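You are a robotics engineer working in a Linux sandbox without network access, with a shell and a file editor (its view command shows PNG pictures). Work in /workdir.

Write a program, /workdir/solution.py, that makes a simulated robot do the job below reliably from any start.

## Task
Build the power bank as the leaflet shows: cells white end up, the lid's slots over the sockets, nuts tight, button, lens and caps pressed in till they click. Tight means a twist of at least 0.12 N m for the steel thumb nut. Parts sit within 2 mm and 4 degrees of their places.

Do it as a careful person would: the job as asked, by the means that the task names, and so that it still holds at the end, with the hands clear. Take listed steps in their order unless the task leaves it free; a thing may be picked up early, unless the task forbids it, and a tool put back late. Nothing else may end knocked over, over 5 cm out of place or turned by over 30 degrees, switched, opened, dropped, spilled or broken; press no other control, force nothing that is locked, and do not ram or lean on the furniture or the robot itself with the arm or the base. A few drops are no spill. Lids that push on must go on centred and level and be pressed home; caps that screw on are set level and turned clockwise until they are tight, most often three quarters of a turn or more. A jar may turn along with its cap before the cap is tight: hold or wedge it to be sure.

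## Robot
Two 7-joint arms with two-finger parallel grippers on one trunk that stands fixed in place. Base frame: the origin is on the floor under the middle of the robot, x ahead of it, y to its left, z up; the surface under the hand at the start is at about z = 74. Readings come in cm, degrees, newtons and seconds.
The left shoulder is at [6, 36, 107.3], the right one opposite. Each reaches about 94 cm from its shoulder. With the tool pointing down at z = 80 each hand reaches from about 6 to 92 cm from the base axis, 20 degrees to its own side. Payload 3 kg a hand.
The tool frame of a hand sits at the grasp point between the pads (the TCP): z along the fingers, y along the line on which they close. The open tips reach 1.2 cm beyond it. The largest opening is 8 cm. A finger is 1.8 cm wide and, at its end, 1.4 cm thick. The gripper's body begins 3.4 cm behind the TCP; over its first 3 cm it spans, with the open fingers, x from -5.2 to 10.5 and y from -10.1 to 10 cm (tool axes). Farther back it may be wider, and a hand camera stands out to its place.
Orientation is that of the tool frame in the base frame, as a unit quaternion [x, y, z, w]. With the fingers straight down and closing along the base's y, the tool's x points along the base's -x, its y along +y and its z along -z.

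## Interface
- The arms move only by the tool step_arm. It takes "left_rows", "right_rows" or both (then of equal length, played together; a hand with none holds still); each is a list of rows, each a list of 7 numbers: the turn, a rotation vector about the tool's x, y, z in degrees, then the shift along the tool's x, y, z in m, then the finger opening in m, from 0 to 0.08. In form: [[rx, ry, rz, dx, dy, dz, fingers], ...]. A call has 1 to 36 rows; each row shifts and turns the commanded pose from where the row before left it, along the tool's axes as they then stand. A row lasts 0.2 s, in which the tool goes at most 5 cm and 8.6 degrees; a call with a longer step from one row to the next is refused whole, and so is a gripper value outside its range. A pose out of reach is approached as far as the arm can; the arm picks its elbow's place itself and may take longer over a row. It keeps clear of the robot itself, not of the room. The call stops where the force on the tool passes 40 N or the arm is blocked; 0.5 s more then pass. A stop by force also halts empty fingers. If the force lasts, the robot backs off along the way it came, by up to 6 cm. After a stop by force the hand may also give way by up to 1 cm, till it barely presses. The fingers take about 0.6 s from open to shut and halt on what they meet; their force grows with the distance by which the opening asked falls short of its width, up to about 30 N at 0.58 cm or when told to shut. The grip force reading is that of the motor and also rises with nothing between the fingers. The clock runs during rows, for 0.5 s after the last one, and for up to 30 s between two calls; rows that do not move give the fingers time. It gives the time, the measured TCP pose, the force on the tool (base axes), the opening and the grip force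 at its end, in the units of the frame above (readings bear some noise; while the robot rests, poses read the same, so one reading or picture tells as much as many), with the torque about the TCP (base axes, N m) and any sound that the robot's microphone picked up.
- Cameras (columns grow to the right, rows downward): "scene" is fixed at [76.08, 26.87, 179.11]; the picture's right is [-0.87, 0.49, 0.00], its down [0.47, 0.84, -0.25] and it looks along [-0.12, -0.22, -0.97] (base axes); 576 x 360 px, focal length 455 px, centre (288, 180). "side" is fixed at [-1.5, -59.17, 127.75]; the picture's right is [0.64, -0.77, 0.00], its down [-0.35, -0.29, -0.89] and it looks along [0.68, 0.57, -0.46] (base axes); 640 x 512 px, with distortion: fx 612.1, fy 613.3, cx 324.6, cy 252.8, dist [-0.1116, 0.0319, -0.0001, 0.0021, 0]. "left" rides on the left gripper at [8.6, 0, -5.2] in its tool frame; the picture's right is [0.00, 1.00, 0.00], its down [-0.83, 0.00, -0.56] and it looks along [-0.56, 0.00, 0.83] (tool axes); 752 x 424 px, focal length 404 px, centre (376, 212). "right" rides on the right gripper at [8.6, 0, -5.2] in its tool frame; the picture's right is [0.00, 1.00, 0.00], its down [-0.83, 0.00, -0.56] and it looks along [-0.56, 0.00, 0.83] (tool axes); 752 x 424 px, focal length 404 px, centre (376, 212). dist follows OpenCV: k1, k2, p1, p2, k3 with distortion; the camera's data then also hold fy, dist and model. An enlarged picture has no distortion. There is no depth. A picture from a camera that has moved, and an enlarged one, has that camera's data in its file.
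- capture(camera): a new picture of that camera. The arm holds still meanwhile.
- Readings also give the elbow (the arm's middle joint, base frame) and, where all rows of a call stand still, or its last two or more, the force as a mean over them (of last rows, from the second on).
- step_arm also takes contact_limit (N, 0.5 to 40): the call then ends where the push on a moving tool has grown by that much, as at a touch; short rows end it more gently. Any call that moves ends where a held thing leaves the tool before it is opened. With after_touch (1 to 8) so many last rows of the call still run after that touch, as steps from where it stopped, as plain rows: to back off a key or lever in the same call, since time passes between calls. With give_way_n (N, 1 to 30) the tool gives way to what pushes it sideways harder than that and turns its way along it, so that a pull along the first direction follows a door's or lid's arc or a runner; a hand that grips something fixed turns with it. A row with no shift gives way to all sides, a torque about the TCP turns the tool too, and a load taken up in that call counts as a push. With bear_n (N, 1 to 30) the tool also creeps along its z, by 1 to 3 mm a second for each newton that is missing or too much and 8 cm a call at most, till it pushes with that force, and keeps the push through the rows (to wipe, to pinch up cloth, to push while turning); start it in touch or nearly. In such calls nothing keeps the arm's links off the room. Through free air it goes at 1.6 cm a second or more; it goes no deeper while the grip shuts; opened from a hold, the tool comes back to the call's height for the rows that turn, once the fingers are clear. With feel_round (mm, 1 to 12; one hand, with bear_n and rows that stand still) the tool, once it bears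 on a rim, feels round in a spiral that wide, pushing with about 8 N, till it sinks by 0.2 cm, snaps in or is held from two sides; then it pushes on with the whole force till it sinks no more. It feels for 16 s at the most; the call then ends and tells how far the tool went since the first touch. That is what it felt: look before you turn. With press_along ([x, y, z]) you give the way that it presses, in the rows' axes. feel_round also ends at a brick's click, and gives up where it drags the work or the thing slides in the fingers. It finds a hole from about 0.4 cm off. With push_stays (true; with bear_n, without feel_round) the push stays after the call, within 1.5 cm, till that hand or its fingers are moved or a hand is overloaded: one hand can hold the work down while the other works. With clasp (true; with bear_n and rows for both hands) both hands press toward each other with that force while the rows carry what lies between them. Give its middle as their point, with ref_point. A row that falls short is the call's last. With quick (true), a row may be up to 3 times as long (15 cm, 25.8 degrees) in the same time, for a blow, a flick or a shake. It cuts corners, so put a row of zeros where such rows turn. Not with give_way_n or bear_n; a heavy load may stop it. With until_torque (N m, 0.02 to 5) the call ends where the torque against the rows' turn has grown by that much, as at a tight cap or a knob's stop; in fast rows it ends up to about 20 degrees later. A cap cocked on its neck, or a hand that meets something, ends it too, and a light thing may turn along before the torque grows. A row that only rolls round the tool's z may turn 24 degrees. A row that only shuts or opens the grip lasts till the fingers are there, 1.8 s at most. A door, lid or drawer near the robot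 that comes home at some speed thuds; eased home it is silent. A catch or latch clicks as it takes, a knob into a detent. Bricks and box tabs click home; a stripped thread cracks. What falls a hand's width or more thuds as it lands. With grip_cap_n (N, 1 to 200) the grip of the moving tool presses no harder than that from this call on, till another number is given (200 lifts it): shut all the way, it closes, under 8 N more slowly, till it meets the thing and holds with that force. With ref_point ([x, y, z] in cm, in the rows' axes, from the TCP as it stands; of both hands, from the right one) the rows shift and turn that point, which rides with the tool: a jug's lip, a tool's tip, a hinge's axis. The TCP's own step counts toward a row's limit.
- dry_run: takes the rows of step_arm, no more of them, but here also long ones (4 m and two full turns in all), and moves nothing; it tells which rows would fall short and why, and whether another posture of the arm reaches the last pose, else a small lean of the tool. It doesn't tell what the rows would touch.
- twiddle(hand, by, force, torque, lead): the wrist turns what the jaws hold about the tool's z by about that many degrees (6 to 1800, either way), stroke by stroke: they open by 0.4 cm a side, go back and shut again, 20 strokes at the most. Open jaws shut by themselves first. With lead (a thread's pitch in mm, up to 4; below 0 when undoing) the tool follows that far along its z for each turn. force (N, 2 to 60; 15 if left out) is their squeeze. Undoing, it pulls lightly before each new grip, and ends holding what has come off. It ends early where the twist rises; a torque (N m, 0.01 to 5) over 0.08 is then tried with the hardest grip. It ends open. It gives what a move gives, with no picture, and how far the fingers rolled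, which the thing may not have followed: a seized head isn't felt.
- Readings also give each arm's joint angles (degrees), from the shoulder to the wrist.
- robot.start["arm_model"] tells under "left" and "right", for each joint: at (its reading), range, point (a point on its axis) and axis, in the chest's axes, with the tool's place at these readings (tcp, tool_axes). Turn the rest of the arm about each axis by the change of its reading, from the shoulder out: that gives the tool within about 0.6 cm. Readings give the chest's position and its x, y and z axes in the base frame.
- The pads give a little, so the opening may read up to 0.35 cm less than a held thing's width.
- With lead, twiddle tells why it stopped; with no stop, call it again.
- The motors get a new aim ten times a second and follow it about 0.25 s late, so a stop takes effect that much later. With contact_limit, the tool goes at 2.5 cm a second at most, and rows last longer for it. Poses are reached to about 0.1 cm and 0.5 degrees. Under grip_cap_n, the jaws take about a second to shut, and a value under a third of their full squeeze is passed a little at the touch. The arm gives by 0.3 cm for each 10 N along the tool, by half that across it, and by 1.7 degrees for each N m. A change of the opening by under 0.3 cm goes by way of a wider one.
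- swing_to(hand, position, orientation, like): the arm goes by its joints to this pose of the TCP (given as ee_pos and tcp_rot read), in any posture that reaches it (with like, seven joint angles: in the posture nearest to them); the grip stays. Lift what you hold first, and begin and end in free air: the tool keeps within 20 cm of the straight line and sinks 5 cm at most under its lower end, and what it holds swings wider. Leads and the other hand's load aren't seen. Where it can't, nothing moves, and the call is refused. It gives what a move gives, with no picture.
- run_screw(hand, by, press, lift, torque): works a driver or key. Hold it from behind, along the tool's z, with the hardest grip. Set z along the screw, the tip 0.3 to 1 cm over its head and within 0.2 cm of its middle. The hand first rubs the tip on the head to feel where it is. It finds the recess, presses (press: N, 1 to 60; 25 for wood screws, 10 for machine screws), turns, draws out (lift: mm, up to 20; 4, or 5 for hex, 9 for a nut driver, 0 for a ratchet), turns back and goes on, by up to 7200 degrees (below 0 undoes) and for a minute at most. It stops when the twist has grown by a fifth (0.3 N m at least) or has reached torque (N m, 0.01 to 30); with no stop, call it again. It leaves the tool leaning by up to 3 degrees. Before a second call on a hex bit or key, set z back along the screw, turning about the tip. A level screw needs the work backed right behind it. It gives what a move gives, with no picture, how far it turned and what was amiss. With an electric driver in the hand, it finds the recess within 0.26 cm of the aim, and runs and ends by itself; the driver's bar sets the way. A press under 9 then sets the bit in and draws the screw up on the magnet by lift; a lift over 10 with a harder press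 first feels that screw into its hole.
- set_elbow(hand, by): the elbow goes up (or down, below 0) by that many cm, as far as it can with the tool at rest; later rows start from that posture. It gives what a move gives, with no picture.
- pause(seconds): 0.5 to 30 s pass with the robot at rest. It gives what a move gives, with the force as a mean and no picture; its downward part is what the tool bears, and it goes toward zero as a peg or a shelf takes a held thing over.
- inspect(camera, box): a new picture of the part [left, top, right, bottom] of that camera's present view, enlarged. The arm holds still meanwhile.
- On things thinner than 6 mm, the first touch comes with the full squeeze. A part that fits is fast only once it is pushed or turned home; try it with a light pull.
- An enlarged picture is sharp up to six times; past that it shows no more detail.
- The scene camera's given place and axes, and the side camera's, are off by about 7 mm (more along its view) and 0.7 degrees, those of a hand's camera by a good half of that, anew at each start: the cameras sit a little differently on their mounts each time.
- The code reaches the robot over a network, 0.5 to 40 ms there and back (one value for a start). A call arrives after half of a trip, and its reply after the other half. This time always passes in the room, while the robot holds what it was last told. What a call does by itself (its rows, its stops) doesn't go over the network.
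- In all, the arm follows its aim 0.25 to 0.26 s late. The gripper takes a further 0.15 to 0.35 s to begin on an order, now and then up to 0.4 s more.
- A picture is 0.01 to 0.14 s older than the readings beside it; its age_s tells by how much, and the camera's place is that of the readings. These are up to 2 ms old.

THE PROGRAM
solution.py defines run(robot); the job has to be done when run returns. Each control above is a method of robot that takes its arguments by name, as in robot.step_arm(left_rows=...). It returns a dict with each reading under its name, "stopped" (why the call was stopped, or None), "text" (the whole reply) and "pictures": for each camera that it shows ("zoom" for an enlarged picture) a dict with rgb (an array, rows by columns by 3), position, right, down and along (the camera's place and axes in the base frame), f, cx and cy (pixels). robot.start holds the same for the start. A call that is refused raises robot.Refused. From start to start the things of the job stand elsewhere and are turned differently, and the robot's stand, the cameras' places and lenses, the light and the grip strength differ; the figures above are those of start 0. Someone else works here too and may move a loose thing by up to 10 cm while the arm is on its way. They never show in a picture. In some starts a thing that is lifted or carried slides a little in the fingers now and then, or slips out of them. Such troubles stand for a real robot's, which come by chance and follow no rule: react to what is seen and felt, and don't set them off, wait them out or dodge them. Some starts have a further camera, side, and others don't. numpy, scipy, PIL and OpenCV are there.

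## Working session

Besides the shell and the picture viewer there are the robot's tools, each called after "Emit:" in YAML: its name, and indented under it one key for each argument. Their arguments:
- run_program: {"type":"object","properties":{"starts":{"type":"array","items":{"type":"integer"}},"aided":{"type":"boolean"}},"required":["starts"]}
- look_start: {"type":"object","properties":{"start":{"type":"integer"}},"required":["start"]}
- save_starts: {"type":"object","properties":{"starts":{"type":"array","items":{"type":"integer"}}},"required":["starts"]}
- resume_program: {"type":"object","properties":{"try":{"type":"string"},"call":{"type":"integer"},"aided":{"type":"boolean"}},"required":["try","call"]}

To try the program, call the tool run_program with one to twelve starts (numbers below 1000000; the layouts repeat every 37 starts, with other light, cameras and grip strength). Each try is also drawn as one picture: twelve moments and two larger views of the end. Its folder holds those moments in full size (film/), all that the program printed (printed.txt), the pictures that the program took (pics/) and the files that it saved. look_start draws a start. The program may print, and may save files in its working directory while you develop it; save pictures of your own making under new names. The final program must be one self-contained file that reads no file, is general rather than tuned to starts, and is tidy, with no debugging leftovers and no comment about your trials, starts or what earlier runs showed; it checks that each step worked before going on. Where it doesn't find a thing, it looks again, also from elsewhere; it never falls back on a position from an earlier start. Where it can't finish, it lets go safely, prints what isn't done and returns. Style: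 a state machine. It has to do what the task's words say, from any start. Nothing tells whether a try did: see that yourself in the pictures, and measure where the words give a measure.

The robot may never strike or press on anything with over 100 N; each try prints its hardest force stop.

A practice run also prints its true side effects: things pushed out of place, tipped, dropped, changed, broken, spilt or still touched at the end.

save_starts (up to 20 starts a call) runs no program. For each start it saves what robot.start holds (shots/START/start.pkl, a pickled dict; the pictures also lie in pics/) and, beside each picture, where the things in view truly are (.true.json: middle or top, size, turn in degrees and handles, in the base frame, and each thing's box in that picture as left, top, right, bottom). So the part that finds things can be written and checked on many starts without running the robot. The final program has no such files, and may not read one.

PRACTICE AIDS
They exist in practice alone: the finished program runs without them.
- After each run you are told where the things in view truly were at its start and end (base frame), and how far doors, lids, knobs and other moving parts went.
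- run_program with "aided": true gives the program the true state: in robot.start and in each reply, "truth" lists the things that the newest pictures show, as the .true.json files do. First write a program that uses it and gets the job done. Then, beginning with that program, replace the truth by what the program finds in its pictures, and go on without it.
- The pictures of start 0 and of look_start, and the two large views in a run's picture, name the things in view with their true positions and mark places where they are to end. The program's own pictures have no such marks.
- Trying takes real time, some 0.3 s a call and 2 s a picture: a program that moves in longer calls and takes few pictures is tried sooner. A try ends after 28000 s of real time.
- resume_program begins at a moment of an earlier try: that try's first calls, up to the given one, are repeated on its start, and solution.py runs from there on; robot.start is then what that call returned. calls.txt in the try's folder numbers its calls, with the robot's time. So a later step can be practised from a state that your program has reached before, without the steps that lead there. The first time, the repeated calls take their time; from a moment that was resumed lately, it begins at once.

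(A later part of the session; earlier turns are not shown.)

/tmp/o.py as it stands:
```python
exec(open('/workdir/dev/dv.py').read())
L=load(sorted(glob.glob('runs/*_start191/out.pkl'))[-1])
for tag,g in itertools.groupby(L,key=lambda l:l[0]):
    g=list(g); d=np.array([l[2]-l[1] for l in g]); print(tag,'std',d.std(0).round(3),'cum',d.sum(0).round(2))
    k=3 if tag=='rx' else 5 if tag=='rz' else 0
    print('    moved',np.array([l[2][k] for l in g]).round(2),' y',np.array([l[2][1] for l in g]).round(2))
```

```bash
cd /workdir; cat dev/dbg.py; echo ------; cat dev/o.py; echo ------; cat dev/mk dev/lg dev/ev dev/tp; echo -----; cat dev/ed.py; echo ----; cat dev/mock.py
```

```text
# ---- debug wrapper ----
import io,resource,traceback,os
class Spy:
    def __init__(s,robot,n=0): s.robot=robot; s.start=robot.start; s.Refused=robot.Refused; s.n=n; s.t=robot.start.get('time_s',0)
    def __getattr__(s,name):
        def f(**k):
            s.n+=1
            try: r=getattr(s.robot,name)(**k)
            except s.Refused as e: note(f'   #{s.n} {name} REFUSED {e}'); raise
            s.t=r.get('time_s',s.t)
            if 'truth' in r and r['truth']: s.truth=r['truth']
            if name in('capture','inspect'): return r
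            txt=' | '.join(l for l in r['text'].split('\n') if l and not l.startswith(('left_','right_','chest','time_s','truth','left joints','right joints')))
            txt=txt.replace("the force on the tool changed by as much as was asked; the commanded pose now lies on the row's line, as far along as the tool got",'TOUCH')
            if name=='dry_run':
                if 'every row is in reach' not in txt: note(f'   #{s.n} dry {txt[:260]}')
                return r
            hs=[h for h in('left','right') if h+'_rows' in k or k.get('hand')==h]; o={a:b for a,b in k.items() if not a.endswith('_rows') and a!='hand'}
            d=[]
            for h in hs:
                H=getattr(JOB.rig,h); p=np.array(r[h+'_ee_pos'])
                d.append(f"{h[0].upper()}{len(k.get(h+'_rows',[]))} {p[0]:.2f},{p[1]:.2f},{p[2]-74:.2f} err{(p-H.aim[:3,3]).round(2)} F{np.round(r.get(h+'_mean force',r[h+'_ft_force']),1)} w{r[h+'_width']} q{','.join(str(round(a)) for a in r[h+'_joint angles'])}")
            note(f"   #{s.n} {s.t:.0f}s {name[:4]} {' '.join(d)} {o or ''} {txt[:300]}")
            return r
        return f
def note(*a):
    with open('log.txt','a') as f: print(*a,file=f)
def globs():
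    g={f'k{i}':k for i,k in enumerate(KINDS)}; g.update({f's{i}':k.shape for i,k in enumerate(KINDS)}); g.update({f'step{i}':s for i,s in enumerate(STEPS)})
    g.update(BASE=BASE,TRAY=TRAY,RACK=RACK,LEAFLET=LEAFLET); return g
def snap(J,state):
    ids={id(v):k for k,v in globs().items()}; ids.update({id(J.rig):'rig',id(J.rig.left):'left',id(J.rig.right):'right'})
    class P(pickle.Pickler):
        def persistent_id(s,o):
            if isinstance(o,type) and o.__name__ in globals() and globals()[o.__name__] is o and o.__module__==Job.__module__: return 'class:'+o.__name__
            return ids.get(id(o))
        def reducer_override(s,o):
            if type(o).__module__==Job.__module__ and not isinstance(o,type):
                return (object.__new__,(type(o),),o.__dict__)
            return NotImplemented
    b=io.BytesIO(); d={k:v for k,v in J.__dict__.items() if k not in('rig','pictures','trouble') and not callable(v)}
    P(b).dump(dict(job=d,hands={h.name:{k:v for k,v in h.__dict__.items() if k!='rig'} for h in J.rig.hands}))
    with open('states.pkl','ab') as f: pickle.dump((J.rig.robot.n,state,b.getvalue()),f)
def unsnap(J,blob):
    g=globs(); g.update(rig=J.rig,left=J.rig.left,right=J.rig.right)
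    class U(pickle.Unpickler):
        def persistent_load(s,k): return globals()[k[6:]] if k.startswith('class:') else g[k]
    d=U(io.BytesIO(blob)).load(); J.__dict__.update(d['job'])
    for h in J.rig.hands: h.__dict__.update(d['hands'][h.name])
def stream(path):
    with open(path,'rb') as f:
        while True:
            try: yield pickle.load(f)
            except EOFError: return
def shot(tag,views,kind,before,after,score):
    vs=[dict(view=1,png=cv2.imencode('.jpg',v.rgb,[1,96,cv2.IMWRITE_JPEG_SAMPLING_FACTOR,cv2.IMWRITE_JPEG_SAMPLING_FACTOR_444])[1].tobytes(),f=v.f,cx=v.centre[0]+.5,cy=v.centre[1]+.5,tool=v.tool,mount=inverse(v.tool)@v.pose,width=getattr(v,'width',8)) for v in views]
    with open('looks.pkl','ab') as f: pickle.dump(dict(n=JOB.rig.robot.n,tag=tag,views=vs,kind=kind.name,before=before,after=after,score=score),f)
    note(f"  look#{JOB.rig.robot.n} {tag} {kind.name} score {score:.2f} moved",None if after is None else np.r_[after[:3,3]-before[:3,3],untwist(after@inverse(before))[3:]].round(2))
RECENT=[]
_pic2=Hand.picture
def _picture2(self,box=None):
    v=_pic2(self,box); RECENT.append(v); del RECENT[:-4]; return v
Hand.picture=_picture2
def pmode(p):
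    u=p.pose[2,:3]; k=np.abs(u).argmax(); return ('+-'[int(u[k]<0)]+'xyz'[k])+('' if abs(u[k])>.997 else f'~{math.degrees(math.acos(abs(u[k]))):.0f}')
def mdesc(m): return f"{m.name}{m.hand.name[0].upper()}t{angle_between(m.tool[:3,2],-EZ):.0f}y{tool_yaw(m.tool):.0f}o{m.opening:.2f}^{m.rise:.2f}c{m.cost:.1f}"
_route=next_route
def next_route(*a,**k):
    r=_route(*a,**k); note('  route',r and (r[0].part.kind.name,pmode(r[0].part),r[0].part.middle.round(2)),r and ' > '.join(map(mdesc,r))); return r
def run(robot):
    global JOB
    n=0
    if RESUME:
        n,sname,blob=[x for x in stream(f'/workdir/{RESUME[0]}/states.pkl') if x[0]==RESUME[1]][RESUME[2] if len(RESUME)>2 else -1]
        fake=dict(f=403.7,cx=376,cy=212,rgb=np.zeros((424,752,3))); robot.start['pictures']=dict(left=fake,right=fake)
    J=JOB=Job(Spy(robot,n)); events=[]
    if RESUME:
        unsnap(J,blob)
        for h in J.rig.hands: h.read(robot.start)
    if not RESUME and (keepsteps:=PART.get(int(os.getcwd().split('start')[-1]) if 'start' in os.getcwd() else 0,PART.get(None))):
        J.steps=[STEPS[k] for k in keepsteps]; ts0=J.take_stock
    instrument(J)
    def wrapstate(name):
        f=getattr(J,name)
        def g():
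            kn=J.step.kind.name if J.steps else ''
            note(f"== #{J.rig.robot.n} {J.rig.robot.t:.0f}s cpu{time.process_time():.0f} {name} {kn}({STEPS.index(J.step) if J.steps else 20})")
            if name in SNAPS: snap(J,name)
            try: return f()
            except Setback as e:
                note('!! SETBACK',e); events.append(f'#{J.rig.robot.n} {str(e)[:75]}')
                if SKIP and 'no way' in str(e) and J.step.kind.small and not J.held: J.steps.pop(0); return J.choose
                raise
            except J.rig.robot.Refused as e: events.append(f'#{J.rig.robot.n} refused {e}'); raise
        g.__name__=name; setattr(J,name,g)
    for name in STATES:
        if hasattr(J,name): wrapstate(name)
    if RESUME: J.survey,first=getattr(J,sname),J.survey; old=J.survey; J.survey=lambda:(setattr(J,'survey',first),old)[1]
    try: J.run()
    except Exception: print(traceback.format_exc()[-900:])
    print(f'{J.rig.robot.t:.0f}s calls {J.rig.robot.n} cpu {time.process_time():.0f} MB {resource.getrusage(0).ru_maxrss//1000}',*events[:8],sep='; ')
STATES='survey calibrate take_stock choose examine plan pick measure hand_over put_down drag carry enter tighten press check find_lid recover let_go give_up finish report'.split()
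SNAPS={'choose','plan','press','tighten','check','recover','finish','enter','measure'}
def instrument(J):
    ts,hs,mh,fih,hov,inp=J.take_stock,J.has_slid,J.measure_hold,J.fits_in_hand,J.hover,J.in_place; F=[]
    def take_stock():
        J.surveys=getattr(J,'surveys',0)+1; keep('out' if J.surveys==1 else f'out{J.rig.robot.n}',dict(truth=J.rig.robot.start.get('truth'),survey=[dict(hand=h.name,full=w,tiles=t) for h,w,t in J.pictures],cal={h.name:dict(mount=h.mount,base=J.datum) for h in J.rig.hands}))
        s=ts(); B=J.bench; note('  stock',' '.join(f'{p.kind.name[:4]}{pmode(p)}@{p.middle[0]:.1f},{p.middle[1]:.1f}:{p.score:.2f}' for p in B.loose),'missing',[k.name for k in KINDS if B.missing(k)]); return s
    J.take_stock=take_stock
    def fits(*h):
        F.clear()
        for f in fih(*h): F.append(f); yield f
    J.fits_in_hand=fits
    def has_slid():
        held=J.held; r=hs(); b=max(F,key=lambda f:f[0]); shot('hand',RECENT[-1:],held.kind,held.part.pose,b[1],b[0]); note(f'  as thought {F[0][0]:.2f}','SLID' if r else ''); return r
    J.has_slid=has_slid
    def measure_hold(helper):
        held=J.held; before=held.part.pose; r=mh(helper); b=max(F,key=lambda f:f[0]); shot('two',RECENT[-2:],held.kind,before,b[1],b[0]); pads=held.hand.pose@shift(0,0,.6)
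        note(f'  as thought {F[0][0]:.2f}',r,'in tool',untwist(inverse(pads)@held.part.pose@inverse(before)@pads).round(2)); return r
    J.measure_hold=measure_hold
    global fit_part
    _fp=fit_part
    def hover():
        global fit_part
        def fp(views,kind,guess,*a,**k):
            r=_fp(views,kind,guess,*a,**k); shot('hover',views,kind,guess,r.pose,r.score); return r
        fit_part=fp
        try: return hov()
        finally: fit_part=_fp
    J.hover=hover
    def in_place(views,target,*a,**k):
        r=inp(views,target,*a,**k); shot('place',views,target.kind,target.pose,r and r.pose,r.score if r else 0); return r
    J.in_place=in_place
    _rep=Bench.replace
    def replace(B,suspect,part):
        shot('examine',RECENT[-2:],part.kind if part else suspect.kind,suspect.pose,part and part.pose,part.score if part else 0); return _rep(B,suspect,part)
    Bench.replace=replace
RESUME=None; SKIP=False; PART={}
------
SKIP=True; MAX_SETBACKS=2
PART={s:[12,13,16,17,18,19] for s in (246,247,248,249)}; PART[None]=[0,1,2,4,8,9,10,11]
------
#!/bin/bash
cd /workdir; cat src/*.py dev/xl.py "$@" > solution.py; python3 -m py_compile solution.py && wc -l solution.py
#!/bin/bash
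# lg run from to : compact log
awk -v a=$2 -v b=${3:-99999} '{if(match($0,/#[0-9]+/)){n=substr($0,RSTART+1,RLENGTH-1)+0}} n>=a&&n<=b' /workdir/runs/$1/log.txt | sed -E "s/\{.position.*\}//; s/\{.contact_limit.: ([0-9.]+)\}/cl\1/; s/; the commanded pose is now the measured one//; s/ +/ /g; s/\[ /[/g; s/array//; s/stopped in row/@row/; s/ \((left|right) hand\)//" | cut -c1-${W:-210}
#!/bin/bash
# ev run [from] [to] : only states, routes, looks, troubles
awk -v a=${2:-0} -v b=${3:-99999} '{if(match($0,/#[0-9]+/)){n=substr($0,RSTART+1,RLENGTH-1)+0}} n>=a&&n<=b' /workdir/runs/$1/log.txt | grep -E "${P:-route|look|SLID|!!|stock|heard|left the tool|REFUSED|dry|in tool|recover|measure|drag|put_down}" | sed -E "s/\{.position.*\}//; s/\{.contact_limit.: ([0-9.]+)\}/cl\1/; s/; the commanded pose is now the measured one//; s/ +/ /g; s/\[ /[/g; s/array//; s/stopped in row/@row/; s/ \((left|right) hand\)//; s/q-?[0-9]+(,-?[0-9]+){6}//; s/ cpu[0-9]+//" | cut -c1-${W:-200}
#!/bin/bash
export OMP_NUM_THREADS=1; cd /workdir
L=$(ls data/bench*.pkl | sed -E 's/.*bench([0-9]+).pkl/\1/')
(python3 dev/tplan.py $(echo "$L" | awk 'NR%2') > /tmp/tp1.txt 2>&1 &  python3 dev/tplan.py $(echo "$L" | awk 'NR%2==0') > /tmp/tp2.txt 2>&1; wait); sort /tmp/tp1.txt /tmp/tp2.txt | cut -c1-${W:-420}
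-----
def sub(path, old, new, count=1):
    path='/workdir/'+path; s=open(path).read()
    assert s.count(old)>=1, (path, old[:70])
    assert count!=1 or s.count(old)==1, ('many', path, old[:70])
    open(path,'w').write(s.replace(old,new))
def between(path, a, b, new):
    path='/workdir/'+path; s=open(path).read(); i=s.index(a); j=s.index(b,i) if b else len(s)
    open(path,'w').write(s[:i]+new+s[j:])
----
exec(open('/workdir/dev/dv.py').read())
class Mock:
    class Refused(Exception): pass
    def __init__(s):
        s.P={'left':pointing((42,40,108)),'right':pointing((42,-40,108))}; s.W={'left':8.,'right':8.}; s.t=0; s.calls=0; s.pics=0; s.job=None; s.worst=[]
        s.start=s.reply(); s.start['pictures']={h:s.pic() for h in s.P}
    def pic(s): return dict(f=403.7,cx=376,cy=212,rgb=np.zeros((424,752,3),np.uint8))
    def reply(s,stopped=None,text=''):
        r=dict(stopped=stopped,text=text,time_s=s.t)
        for h,p in s.P.items(): r.update({h+'_ee_pos':p[:3,3].tolist(),h+'_tcp_rot':Rotation.from_matrix(p[:3,:3]).as_quat().tolist(),h+'_width':s.W[h],h+'_ft_force':[0,0,0],h+'_ft_torque':[0,0,0],h+'_gripper_force':0,h+'_joint angles':[0,20,0,0,0,0,0]})
        return r
    def step_arm(s,**k):
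        s.calls+=1; n=0; J=s.job; text=''
        for h in s.P:
            rows=k.get(h+'_rows',[]); hand=getattr(J.rig,h); assert len(rows)<=36
            rel=table_relief([t for t in J.bench.things(but=J.move.part if J.move else None)]) if rows else None
            tt=0
            for r in rows:
                d=np.linalg.norm(r[3:6])*100; a=np.linalg.norm(r[:3]); assert d<=5 and a<=8.6,(d,a)
                s.P[h]=s.P[h]@twist([*(np.array(r[3:6])*100),*r[:3]]); tt+=max(.2,d/2.5 if 'contact_limit' in k else 0)
                i=rel.intrusion(body_points(hand,s.P[h]),0)
                if i>0: s.worst.append((J.now,'body',round(float(i),2)))
                if not hand.reaches(s.P[h]) and hand.stretch(s.P[h])>71.8: s.worst.append((J.now,'reach',round(hand.stretch(s.P[h]),1)))
                o=J.rig.other(hand); dd=np.linalg.norm(body_points(hand,s.P[h])[::9,None]-body_points(o,s.P[o.name])[::9],axis=2).min()
                if dd<2: s.worst.append((J.now,'hands',round(float(dd),1)))
            if rows:
                w=rows[-1][6]*100
                if w>0: s.W[h]=w
                elif J.now in('pick','hand_over') and hand is J.move.hand: s.W[h]=J.move.result.hold.width-.05
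                elif not(J.held and J.held.hand is hand): s.W[h]=0.
                n=max(n,tt)
        s.t+=n+.5
        if J.now=='press' and k.get('contact_limit',0)>=3: return s.reply(None,'heard: snap')
        return s.reply()
    def twiddle(s,**k): s.calls+=1; s.t+=k['by']/15; s.tw=getattr(s,'tw',0)+1; s.W[k['hand']]=2.6; return s.reply(None,'rose to the torque' if s.tw%3==0 else '')
    def swing_to(s,hand,position,orientation,like):
        s.calls+=1; s.t+=4; s.sw=getattr(s,'sw',0)+1; s.P[hand]=shift(*position); s.P[hand][:3,:3]=Rotation.from_quat(orientation).as_matrix(); return s.reply()
    def dry_run(s,**k): s.calls+=1; return dict(text='every row is in reach')
    def capture(s,camera): s.pics+=1; return dict(pictures={camera:s.pic()})
    def inspect(s,camera,box): s.pics+=1; return dict(pictures={'zoom':s.pic()})
    def pause(s,seconds): s.t+=seconds; return s.reply()
fit_pose=lambda views,shape,pose,*a,**k: pose
support=lambda *a,**k:.9
edge_hits=lambda *a,**k: np.full(50,.9)
colour_match=lambda *a,**k:1.
def fit_near(views,kind,point,radius,levels,screens,step,thorough,hunch=None): return Part(kind,hunch,.9 if kind is M.job.bench.suspect().kind else .5,10)
View.balance=lambda *a:None
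def go(s,verbose):
    global M
    M=Mock(); J=M.job=Job(M); J.bench=bench(s); J.datum=J.bench.base
    for p in J.bench.loose: p.sure=p.kind not in(BAR,NUT,BUTTON,LENS,CAP)
    J.looks['survey']=5; state=J.choose; T=time.process_time(); spent=Counter()
    while state:
        J.now=state.__name__; t=M.t; c=M.calls; p=M.pics; kn=J.step.kind.name if J.steps else ''
        try: nxt=state()
        except Setback as e: print('  SETBACK',kn,e); J.steps.pop(0); J.held=None; nxt=J.choose
        spent[J.now]+=M.t-t
        if verbose and M.calls>c: print(f'{kn:14s}{J.now:10s} {M.t-t:5.1f}s calls {M.calls-c} pics {M.pics-p}')
        state=nxt
    print(s,f't {M.t:.0f} calls {M.calls} pics {M.pics} cpu {time.process_time()-T:.0f}',{k:round(v) for k,v in spent.items() if v},'swings',M.sw,Counter((a,b) for a,b,c in M.worst),max([c for a,b,c in M.worst if b=='body']+[0]),flush=True)
for s in sys.argv[1:]: go(abs(int(s)),int(s)<0)
```

```bash
cd /workdir; cat src/d_vision.py; cat dev/xl.py | head -80; ls runs | tail -12; ls data | head -80
```

```text
# ----------------------------------------------------------------------------------------------
# Pictures, and the fitting of shapes to their edges
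# ----------------------------------------------------------------------------------------------

FAINT_EDGE = 1.5                                    # a change of colour (Lab) below this is grain
EDGE_WEIGHTS = np.float32([1.0, 1.5, 1.5])
TABLE_COLOUR, TABLE_LAB = np.array([178, 173, 158]), np.array([71, -1, 8.5])
READING_SPREAD = np.array([0.008] * 3 + [0.035] * 3)    # how far a reading of the tool's pose may be off


class View:
    """A picture of a hand's camera. `mount` is the camera's pose in the tool's frame."""

    def __init__(self, picture, tool, mount, screens=()):
        self.rgb = np.ascontiguousarray(picture["rgb"])
        self.f = float(picture["f"])
        self.centre = np.array([picture["cx"], picture["cy"]], float) - 0.5
        self.size = np.array(self.rgb.shape[1::-1])
        self.tool = tool
        self.screens = list(screens)    # (shape, pose) of what stands in the way, such as the fingers
        self.gain = np.ones(3, np.float32)
        self.set_mount(mount)

    def set_mount(self, mount):
        self.pose = self.tool @ mount
        self.eye = self.pose[:3, 3]

    @property
    @lru_cache(8)
    def lab(self):
        return cv2.cvtColor(cv2.GaussianBlur(self.rgb.astype(np.float32) / 255, (0, 0), 0.7), cv2.COLOR_RGB2Lab)

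    def balance(self, furniture):
        """Takes the colour cast out of `colours`, by the bare table."""
        bare = self.open & ~self.cover(furniture, 0.5)
        if bare.mean() > 0.03:
            self.gain = np.float32(TABLE_COLOUR / np.maximum(np.median(self.rgb[bare], axis=0), 20))

    def colours(self, pixels=None):
        """The Lab colours at these pixels, or of the whole picture at half its size."""
        small = cv2.pyrDown(self.rgb)
        rgb = small if pixels is None else self.sample(pixels[None] / 2, small)
        return cv2.cvtColor(np.minimum(rgb * self.gain / 255, 1), cv2.COLOR_RGB2Lab)

    def project(self, points):
        local = (np.asarray(points, float) - self.eye) @ self.pose[:3, :3]
        return self.centre + self.f * local[..., :2] / np.maximum(local[..., 2:], 1e-3)

    def rays(self, pixels):
        xy = (np.asarray(pixels, float) - self.centre) / self.f
        return np.concatenate([xy, np.ones(xy.shape[:-1] + (1,))], -1) @ self.pose[:3, :3].T

    def on_level(self, pixels, z):
        rays = self.rays(pixels)
        return self.eye + rays * (z - self.eye[2]) / np.minimum(rays[..., 2:], -1e-3)

    def scale(self, point):
        """Pixels to the cm at that point."""
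        return self.f / max((point - self.eye) @ self.pose[:3, 2], 1.0)

    def shows(self, points, margin=3, screens=()):
        points = np.atleast_2d(points)
        pixels = self.project(points)
        shown = ((pixels > margin) & (pixels < self.size - 1 - margin)).all(1)
        shown[shown] = in_sight(points[shown], self.eye, [*self.screens, *screens])
        return shown

    def cover(self, things, margin_cm=0.0):
        """The mask of the pixels that these (shape, pose) pairs take up."""
        mask = np.zeros(self.rgb.shape[:2], np.uint8)
        for shape, pose in things:
            width = 1 + 2 * round(margin_cm * self.scale(pose[:3, 3]))
            for corners in shape.corners:
                pixels = np.clip(self.project(apply(pose, corners)), -3e4, 3e4)
                hull = cv2.convexHull(np.round(pixels).astype(np.int32))
                cv2.polylines(cv2.fillConvexPoly(mask, hull, 1), [hull], True, 1, min(width, 200))
        return mask > 0

    @cached_property
    def open(self):
        """Where the picture is not taken up by the hand's own fingers."""
        return ~self.cover(self.screens, 0.12)

    @lru_cache(12)
    def edge_field(self, blur):
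        """For each pixel: how clearly an edge runs there, as a vector at twice its normal's angle, and if it shows."""
        sharp = max(0.6, blur / 3)
        lab = cv2.GaussianBlur(self.lab, (0, 0), sharp)
        across, down = (cv2.Sobel(lab, -1, k, 1 - k, scale=(0.6 + sharp) / 4) for k in (1, 0))
        xx, yy, xy = (cv2.transform(a * b, EDGE_WEIGHTS[None] ** 2) for a, b in ((across, across), (down, down), (across, down)))
        weight = self.open / (xx + yy + (5 * FAINT_EDGE) ** 2)
        layers = cv2.merge([(xx - yy) * weight, 2 * xy * weight, np.float32(self.open)])
        return cv2.GaussianBlur(layers, (0, 0), 0.7 * blur)

    def visible_edges(self, shape, pose, screens=(), framed=True):
        """The shape's edge points that this view should show, and the edges' normals in the picture."""
        eye = apply(inverse(pose), self.eye)
        points, tangents = shape.edges(eye)
        keep = shape.visible(points, tangents, eye)
        if framed:
            keep[keep] = self.shows(apply(pose, points[keep]), screens=screens)
        points, tangents = points[keep], tangents[keep]
        along = self.project(apply(pose, points + 0.01 * tangents)) - self.project(apply(pose, points))
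        along /= np.maximum(np.linalg.norm(along, axis=1, keepdims=True), 1e-9)
        return points, np.c_[along[:, 1], -along[:, 0]]

    def sample(self, pixels, image=None):
        pixels = np.ascontiguousarray(pixels, np.float32)
        return cv2.remap(self.lab if image is None else image, pixels, None, cv2.INTER_LINEAR,
                         borderMode=cv2.BORDER_REPLICATE)

    def edge_strength(self, pixels, normals, reach):
        """The change of colour across each edge point, at every whole offset up to reach."""
        offsets = np.arange(-reach - 1, reach + 2)
        grid = pixels[:, None] + offsets[None, :, None] * normals[:, None]
        along = np.c_[-normals[:, 1], normals[:, 0]][:, None]
        profile = sum(self.sample(grid + k * along) for k in (-1.5, 0, 1.5)) / 3
        change = (profile[:, 2:] - profile[:, :-2]) * EDGE_WEIGHTS
        return np.linalg.norm(change, axis=2)

    def find_edges(self, pixels, normals, reach):
        """For each edge point: the offset of the nearest good edge along its normal, and its strength."""
        strength = self.edge_strength(pixels, normals, reach + 1)
        middle = strength[:, 1:-1]
        peaks = (middle >= strength[:, :-2]) & (middle >= strength[:, 2:])
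        offsets = np.arange(-reach, reach + 1)
        worth = np.sqrt(middle) * peaks * np.exp(-0.5 * (offsets / (0.8 * reach)) ** 2)
        best, rows = worth.argmax(1), np.arange(len(pixels))
        before, top, after = (strength[rows, best + k] for k in range(3))
        fraction = 0.5 * (before - after) / np.minimum(before - 2 * top + after, -1e-6)
        return offsets[best] + np.clip(fraction, -0.5, 0.5), top * peaks[rows, best]


@dataclass
class Matches:
    """Edge points of a shape paired with the edges of one picture, in linear form."""
    misses: np.ndarray          # pixels from each picture edge to the shape's edge
    weights: np.ndarray
    by_thing: np.ndarray        # how the misses change with a twist of the shape's pose
    by_camera: np.ndarray       # and with a twist of the camera's
    scale: float


def match_edges(view, shape, pose, reach_cm, screens=()):
    points, normals = view.visible_edges(shape, pose, screens)
    scale = view.scale(pose[:3, 3])
    if not len(points):
        return Matches(np.zeros(0), np.zeros(0), np.zeros((0, 6)), np.zeros((0, 6)), scale)
    offsets, strength = view.find_edges(view.project(apply(pose, points)), normals,
                                        int(np.clip(reach_cm * scale, 2, 60)))
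    to_camera = inverse(view.pose) @ pose
    seen = apply(to_camera, points)
    slope = view.f / seen[:, 2:] * np.c_[normals, -(normals * seen[:, :2]).sum(1) / seen[:, 2]]
    own = slope @ to_camera[:3, :3]
    return Matches(-offsets, np.clip((strength - FAINT_EDGE) / (2 * FAINT_EDGE), 0, 1),
                   np.c_[own, np.radians(np.cross(points, own))],
                   -np.c_[slope, np.radians(np.cross(seen, slope))], scale)


def robust_step(matches, columns, prior_offset, prior_spread, reach_cm):
    """The change of the unknowns that best removes the misses. Each view may also be off by a reading's error."""
    size, count = len(prior_spread), len(matches)
    rows = []
    for k, (match, column) in enumerate(zip(matches, columns)):
        own = np.zeros((len(match.misses), 6 * count))
        own[:, 6 * k:6 * k + 6] = match.by_camera
        rows.append(np.c_[column, own])
    slopes = np.vstack(rows)
    misses = np.concatenate([m.misses for m in matches])
    sure = np.concatenate([m.weights for m in matches])
    width = np.concatenate([np.full(len(m.misses), max(0.8, 0.25 * reach_cm * m.scale)) for m in matches])
    stiffness = np.r_[prior_spread, np.tile(READING_SPREAD, count)] ** -2.0
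    offset = np.r_[prior_offset, np.zeros(6 * count)]
    step = np.zeros(len(offset))
    for soften in (3, 2, 1.5, 1, 1, 1):
        weights = sure / (1 + ((misses + slopes @ step) / (soften * width)) ** 2) ** 2 / (1.5 * width) ** 2
        normal = slopes.T @ (slopes * weights[:, None]) + np.diag(stiffness)
        step = np.linalg.solve(normal, -slopes.T @ (weights * misses) - stiffness * offset)
    return step[:size]


def narrowing(reach_cm, finest=0.04):
    while reach_cm > finest:
        yield reach_cm
        reach_cm *= 0.7
    yield finest


def fit_pose(views, shape, pose, spread, reach_cm, screens=(), about=None):
    """Moves the pose till the shape's edges lie on the pictures'.

    `spread` is how far it may be off at first, as shifts and turns of the frame `about` (its own if left out).
    """
    first = pivot = pose if about is None else about
    link = inverse(pose) @ pivot
    carry = np.kron(np.eye(2), link[:3, :3])
    carry[:3, 3:] = np.radians(np.cross(link[:3, 3], link[:3, :3].T).T)
    for reach in narrowing(reach_cm):
        matches = [match_edges(view, shape, pivot @ inverse(link), reach, screens) for view in views]
        pivot = pivot @ twist(robust_step(matches, [m.by_thing @ carry for m in matches],
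                                          untwist(inverse(first) @ pivot), np.asarray(spread, float), reach))
    return pivot @ inverse(link)


def edge_hits(views, shape, pose, screens=(), within_cm=0.03):
    """For each visible edge point of the shape, how well a picture bears it out, from 0 to 1."""
    matches = [match_edges(view, shape, pose, 2 * within_cm, screens) for view in views]
    return np.concatenate([m.weights * (np.abs(m.misses) < max(1.2, within_cm * m.scale)) for m in matches])


def support(views, shape, pose, screens=(), within_cm=0.03):
    """The share of the shape's visible edges that the pictures bear out."""
    hits = edge_hits(views, shape, pose, screens, within_cm)
    return float(hits.sum() / max(len(hits), 20))


def sweep(views, shape, poses, radius, step, count):
    """Slides the shape from each of the poses over the level, and returns the likeliest placings, best first."""
    xs, ys = (np.arange(-r, r + step / 2, step) for r in np.broadcast_to(radius, 2))
    offsets = np.stack(np.meshgrid(xs, ys), -1).reshape(-1, 2).astype(np.float32)
    fields = [view.edge_field(max(1, round(step * view.scale(poses[0][:3, 3])))) for view in views]
    found = []
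    for pose in poses:
        sums = np.zeros((len(offsets), 2), np.float32)
        for view, field in zip(views, fields):
            points, normals = view.visible_edges(shape, pose, framed=False)
            some = np.linspace(0, len(points) - 1, min(len(points), 90)).astype(int)
            points, (nx, ny) = apply(pose, points[some]), normals[some].T.astype(np.float32)
            middle = view.project(points)
            slopes = np.stack([view.project(points + e / 2) - view.project(points - e / 2) for e in (EX, EY)])
            pixels = (offsets @ slopes.reshape(2, -1).astype(np.float32)).reshape(len(offsets), -1, 2)
            seen = cv2.remap(field, pixels + middle.astype(np.float32), None, cv2.INTER_NEAREST)
            weights = np.zeros((len(points), 3, 2), np.float32)
            weights[:, 0, 0], weights[:, 1, 0], weights[:, 2, 1] = nx * nx - ny * ny, 2 * nx * ny, 1
            sums += seen.reshape(len(offsets), -1) @ weights.reshape(-1, 2) / len(points)
        hits, shown = sums.T
        score = (hits / np.maximum(shown + 0.2, 1.0)).reshape(len(ys), len(xs))
        peaks = np.flatnonzero(score == cv2.dilate(score, np.ones((5, 5))))
        found += [(score.flat[k], shift(*offsets[k]) @ pose) for k in peaks[np.argsort(-score.flat[peaks])[:2]]]
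    return [pose for _, pose in sorted(found, key=lambda pair: -pair[0])[:count]]


def rough_mount(views, shape, pose, mount):
    """A first guess of a camera's mount and a standing shape's pose, from where each view alone shows the shape."""
    marks = np.vstack(shape.corners)[::7]
    seen = []
    for view in views:
        view.set_mount(mount)
        fits = [fit_pose([view], shape, guess, [0.3, 0.3, 0.3, 0.5, 0.5, 2], 0.2)
                for guess in sweep([view], shape, [pose], 1.8, 0.12, 2)]
        seen.append(view.project(apply(max(fits, key=lambda fit: support([view], shape, fit, within_cm=0.05)), marks)))

    def misses(x):
        moved = apply(pose @ flat(x[0], x[1], 0, x[2]), marks)
        for view in views:
            view.set_mount(mount @ twist(x[3:]))
        return np.concatenate([x[3:] / 0.4, *((view.project(moved) - pixels).ravel() / view.scale(pose[:3, 3]) / 0.2
                                              for view, pixels in zip(views, seen))])

    x = least_squares(misses, np.zeros(9), loss="soft_l1", f_scale=0.5).x
    return pose @ flat(x[0], x[1], 0, x[2]), mount @ twist(x[3:])


def fit_mount(views, finger_views, shape, pose, spread, mount, reach_cm):
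    """Fits a camera's mount and a shape's pose together. Finger views are (view, the fingers' shape)."""
    first_pose, first_mount = pose, mount
    for reach in narrowing(reach_cm):
        for view in [*views, *(view for view, _ in finger_views)]:
            view.set_mount(mount)
        of_shape = [match_edges(view, shape, pose, reach) for view in views]
        of_fingers = [match_edges(view, fingers, view.tool, reach / 2) for view, fingers in finger_views]
        columns = [np.c_[m.by_thing, m.by_camera] for m in of_shape]
        columns += [np.c_[0 * m.by_thing, m.by_camera] for m in of_fingers]
        offset = np.r_[untwist(inverse(first_pose) @ pose), untwist(inverse(first_mount) @ mount)]
        step = robust_step(of_shape + of_fingers, columns, offset, np.r_[spread, [0.5] * 6], reach)
        pose, mount = pose @ twist(step[:6]), mount @ twist(step[6:])
    for view in [*views, *(view for view, _ in finger_views)]:
        view.set_mount(mount)
    return pose, mount


# ---- development helpers (not part of the solution) ----
import pickle,time
np.set_printoptions(precision=3,suppress=True,linewidth=170)
def keep(name,obj):
    def slim(o):
        if isinstance(o,View):
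            return dict(view=1,png=cv2.imencode('.png',o.rgb)[1].tobytes(),f=o.f,cx=o.centre[0]+.5,cy=o.centre[1]+.5,tool=o.tool,mount=inverse(o.tool)@o.pose,width=getattr(o,'width',None))
        if isinstance(o,dict): return {k:slim(v) for k,v in o.items()}
        if isinstance(o,(list,tuple)): return [slim(v) for v in o]
        return o
    pickle.dump(slim(obj),open(name+'.pkl','wb'))
_pic=Hand.picture
def _picture(self,box=None):
    v=_pic(self,box); v.width=self.width; return v
Hand.picture=_picture
def said(rig):
    skip=('left_','right_','chest','time_s','truth','left joints','right joints')
    return ' | '.join(l for l in rig.reply['text'].split('\n') if l and not l.startswith(skip))
def rig0(robot):
    if 'left' not in robot.start.get('pictures',{}):
        fake=dict(f=403.7,cx=376,cy=212,rgb=np.zeros((424,752,3)))
        robot.start['pictures']=dict(left=fake,right=fake)
    rig=Rig(robot); N=rig.left.mount
    rig.right.mount=N@twist([-0.319,-0.071,0.2,0.181,0.167,-0.225]); rig.left.mount=N@twist([-0.211,-0.194,-0.187,-0.015,-0.189,0.022])
    return rig
BASE0=flat(69.003,5.005,74.0,-90.02)
def lift(p,dz): return shift(0,0,dz)@p
def at_z(p,z): return placed(p,np.r_[p[:2,3],z])
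def travel(h,goal,z=96,**k):
    z=max(z,goal[2,3]); return h.move(at_z(h.aim,max(z,h.aim[2,3])),at_z(goal,z),goal,**k)
def err(h,goal=None): 
    g=h.aim if goal is None else goal; return np.r_[h.pose[:3,3]-g[:3,3],untwist(h.pose@inverse(g))[3:]]
def log(h,tag,goal=None): print(tag,'z',round(h.pose[2,3]-TABLE,2),'err',err(h,goal).round(2),'F',h.force.round(1),'w',h.width,'gf',h.rig.reply[h.name+'_gripper_force'],'t',h.rig.reply['time_s'],said(h.rig))
def grip(yaw,tip): return pointing((0,0,tip+FINGER_TIP),-EZ,yaw)
OUT={}
def xpick(h,shape,P,g,wide,tag,spread=[.3,.3,.05,1,1,3],cap=15,rnd=False):
    travel(h,lift(P@g,5),opening=wide,rest=2)
    v=h.zoom(apply(P,shape.skin),.6); Q=fit_pose([v],shape,P,spread,.3); print(tag,'found',untwist(inverse(P)@Q),support([v],shape,Q)); OUT[tag+'_pre']=v
    P=placed(P,Q[:3,3]) if rnd else Q
    goal=P@g
    h.move(lift(goal,.8),pace=2); s=h.move(goal,pace=.4,contact_limit=5); log(h,'at')
    h.move(opening=0,rest=1,grip_cap_n=cap); log(h,'shut')
    g=inverse(P)@h.pose; g[1,3]=0 if abs(g[1,1])>.9 else g[1,3]
    h.move(lift(h.aim,2),pace=1); 
    return g
def xinhand(h,shape,g,tag,spread=[.2,.1,.1,2,2,2]):
    P=h.pose@inverse(g); v=h.zoom(apply(P,shape.skin),.4); OUT[tag+'_in']=v
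    Q=fit_pose([v],shape,P,spread,.2); print(tag,'in hand',untwist(inverse(P)@Q),support([v],shape,Q)); OUT[tag+'_inpose']=Q
    return inverse(Q)@h.pose
def xput(h,shape,S,g,tag,entry,release,wide,limit=4,spread=[.2,.1,.1,2,2,2]):
    travel(h,lift(S@g,entry+1.5),rest=2,pace=3,z=max(96,(S@g)[2,3]+entry+2))
    g=xinhand(h,shape,g,tag,spread); goal=S@g
    h.move(lift(goal,entry+.5),pace=1); h.move(lift(goal,entry+.2),pace=.2); log(h,'near')
    s=h.move(lift(goal,release),pace=0.15 if entry-release<2 else .3,contact_limit=limit); log(h,'down',goal)
    if wide is not None:
        h.move(opening=wide,rest=3); h.move(lift(h.aim,4),pace=1.5,rest=2); xcheck(h,shape,S,tag)
    return g
def xcheck(h,shape,S,tag):
    v=h.zoom(apply(S,shape.skin),.6); OUT[tag+'_seat']=v
    Q=fit_pose([v],shape,S,[.15,.15,.3,1,1,1],.3); print(tag,'seated',untwist(inverse(S)@Q),support([v],shape,Q))
def park(h): travel(h,pointing((42,38*h.side,108)),z=102)
_said=said
def said(rig): return _said(rig).replace('the force on the tool changed by as much as was asked; the commanded pose now lies on the row\'s line, as far along as the tool got','TOUCH')
def truthof(rig,name,near):
    t=[t for t in rig.reply.get('truth',[]) if name in t['name']] if isinstance(rig.reply.get('truth'),list) else [t for t in rig.reply['truth']['things'] if name in t['name']]
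    return min(t,key=lambda t:distance(t['centre'][:2],near[:2]))
def xget(h,name,shape,P,g,wide,tag,**k):
    for attempt in range(4):
        travel(h,lift(P@g,5),opening=wide,rest=2)
        try:
            t=truthof(h.rig,name,P[:3,3])
            if distance(t['centre'][:2],P[:2,3])>.25: print('moved',t); P=flat(*t['centre'][:2],P[2,3],yaw_of(P)+wrap(t['yaw']-yaw_of(P),180))
        except Exception as e: print('no truth',e)
        G=xpick(h,shape,P,g,wide,tag,**k); w=h.width
        s=h.move(lift(h.aim,3),pace=2,rest=3); log(h,'lifted')
        if h.width>.5*w and w>.05: return G
    raise RuntimeError('lost')
038_start208
038_start209
038_start222
038_start226
038_start227
039_start246
039_start247
039_start248
039_start249
039_start250
039_start251
039_start252
bench185.pkl
bench186.pkl
bench187.pkl
bench188.pkl
bench189.pkl
bench190.pkl
bench191.pkl
bench192.pkl
bench193.pkl
bench194.pkl
bench195.pkl
bench196.pkl
bench197.pkl
bench198.pkl
bench199.pkl
bench200.pkl
bench201.pkl
bench202.pkl
bench203.pkl
bench204.pkl
bench205.pkl
bench206.pkl
bench207.pkl
bench208.pkl
bench209.pkl
bench210.pkl
bench211.pkl
bench212.pkl
bench213.pkl
bench214.pkl
bench215.pkl
cal.pkl
fx.pkl
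```

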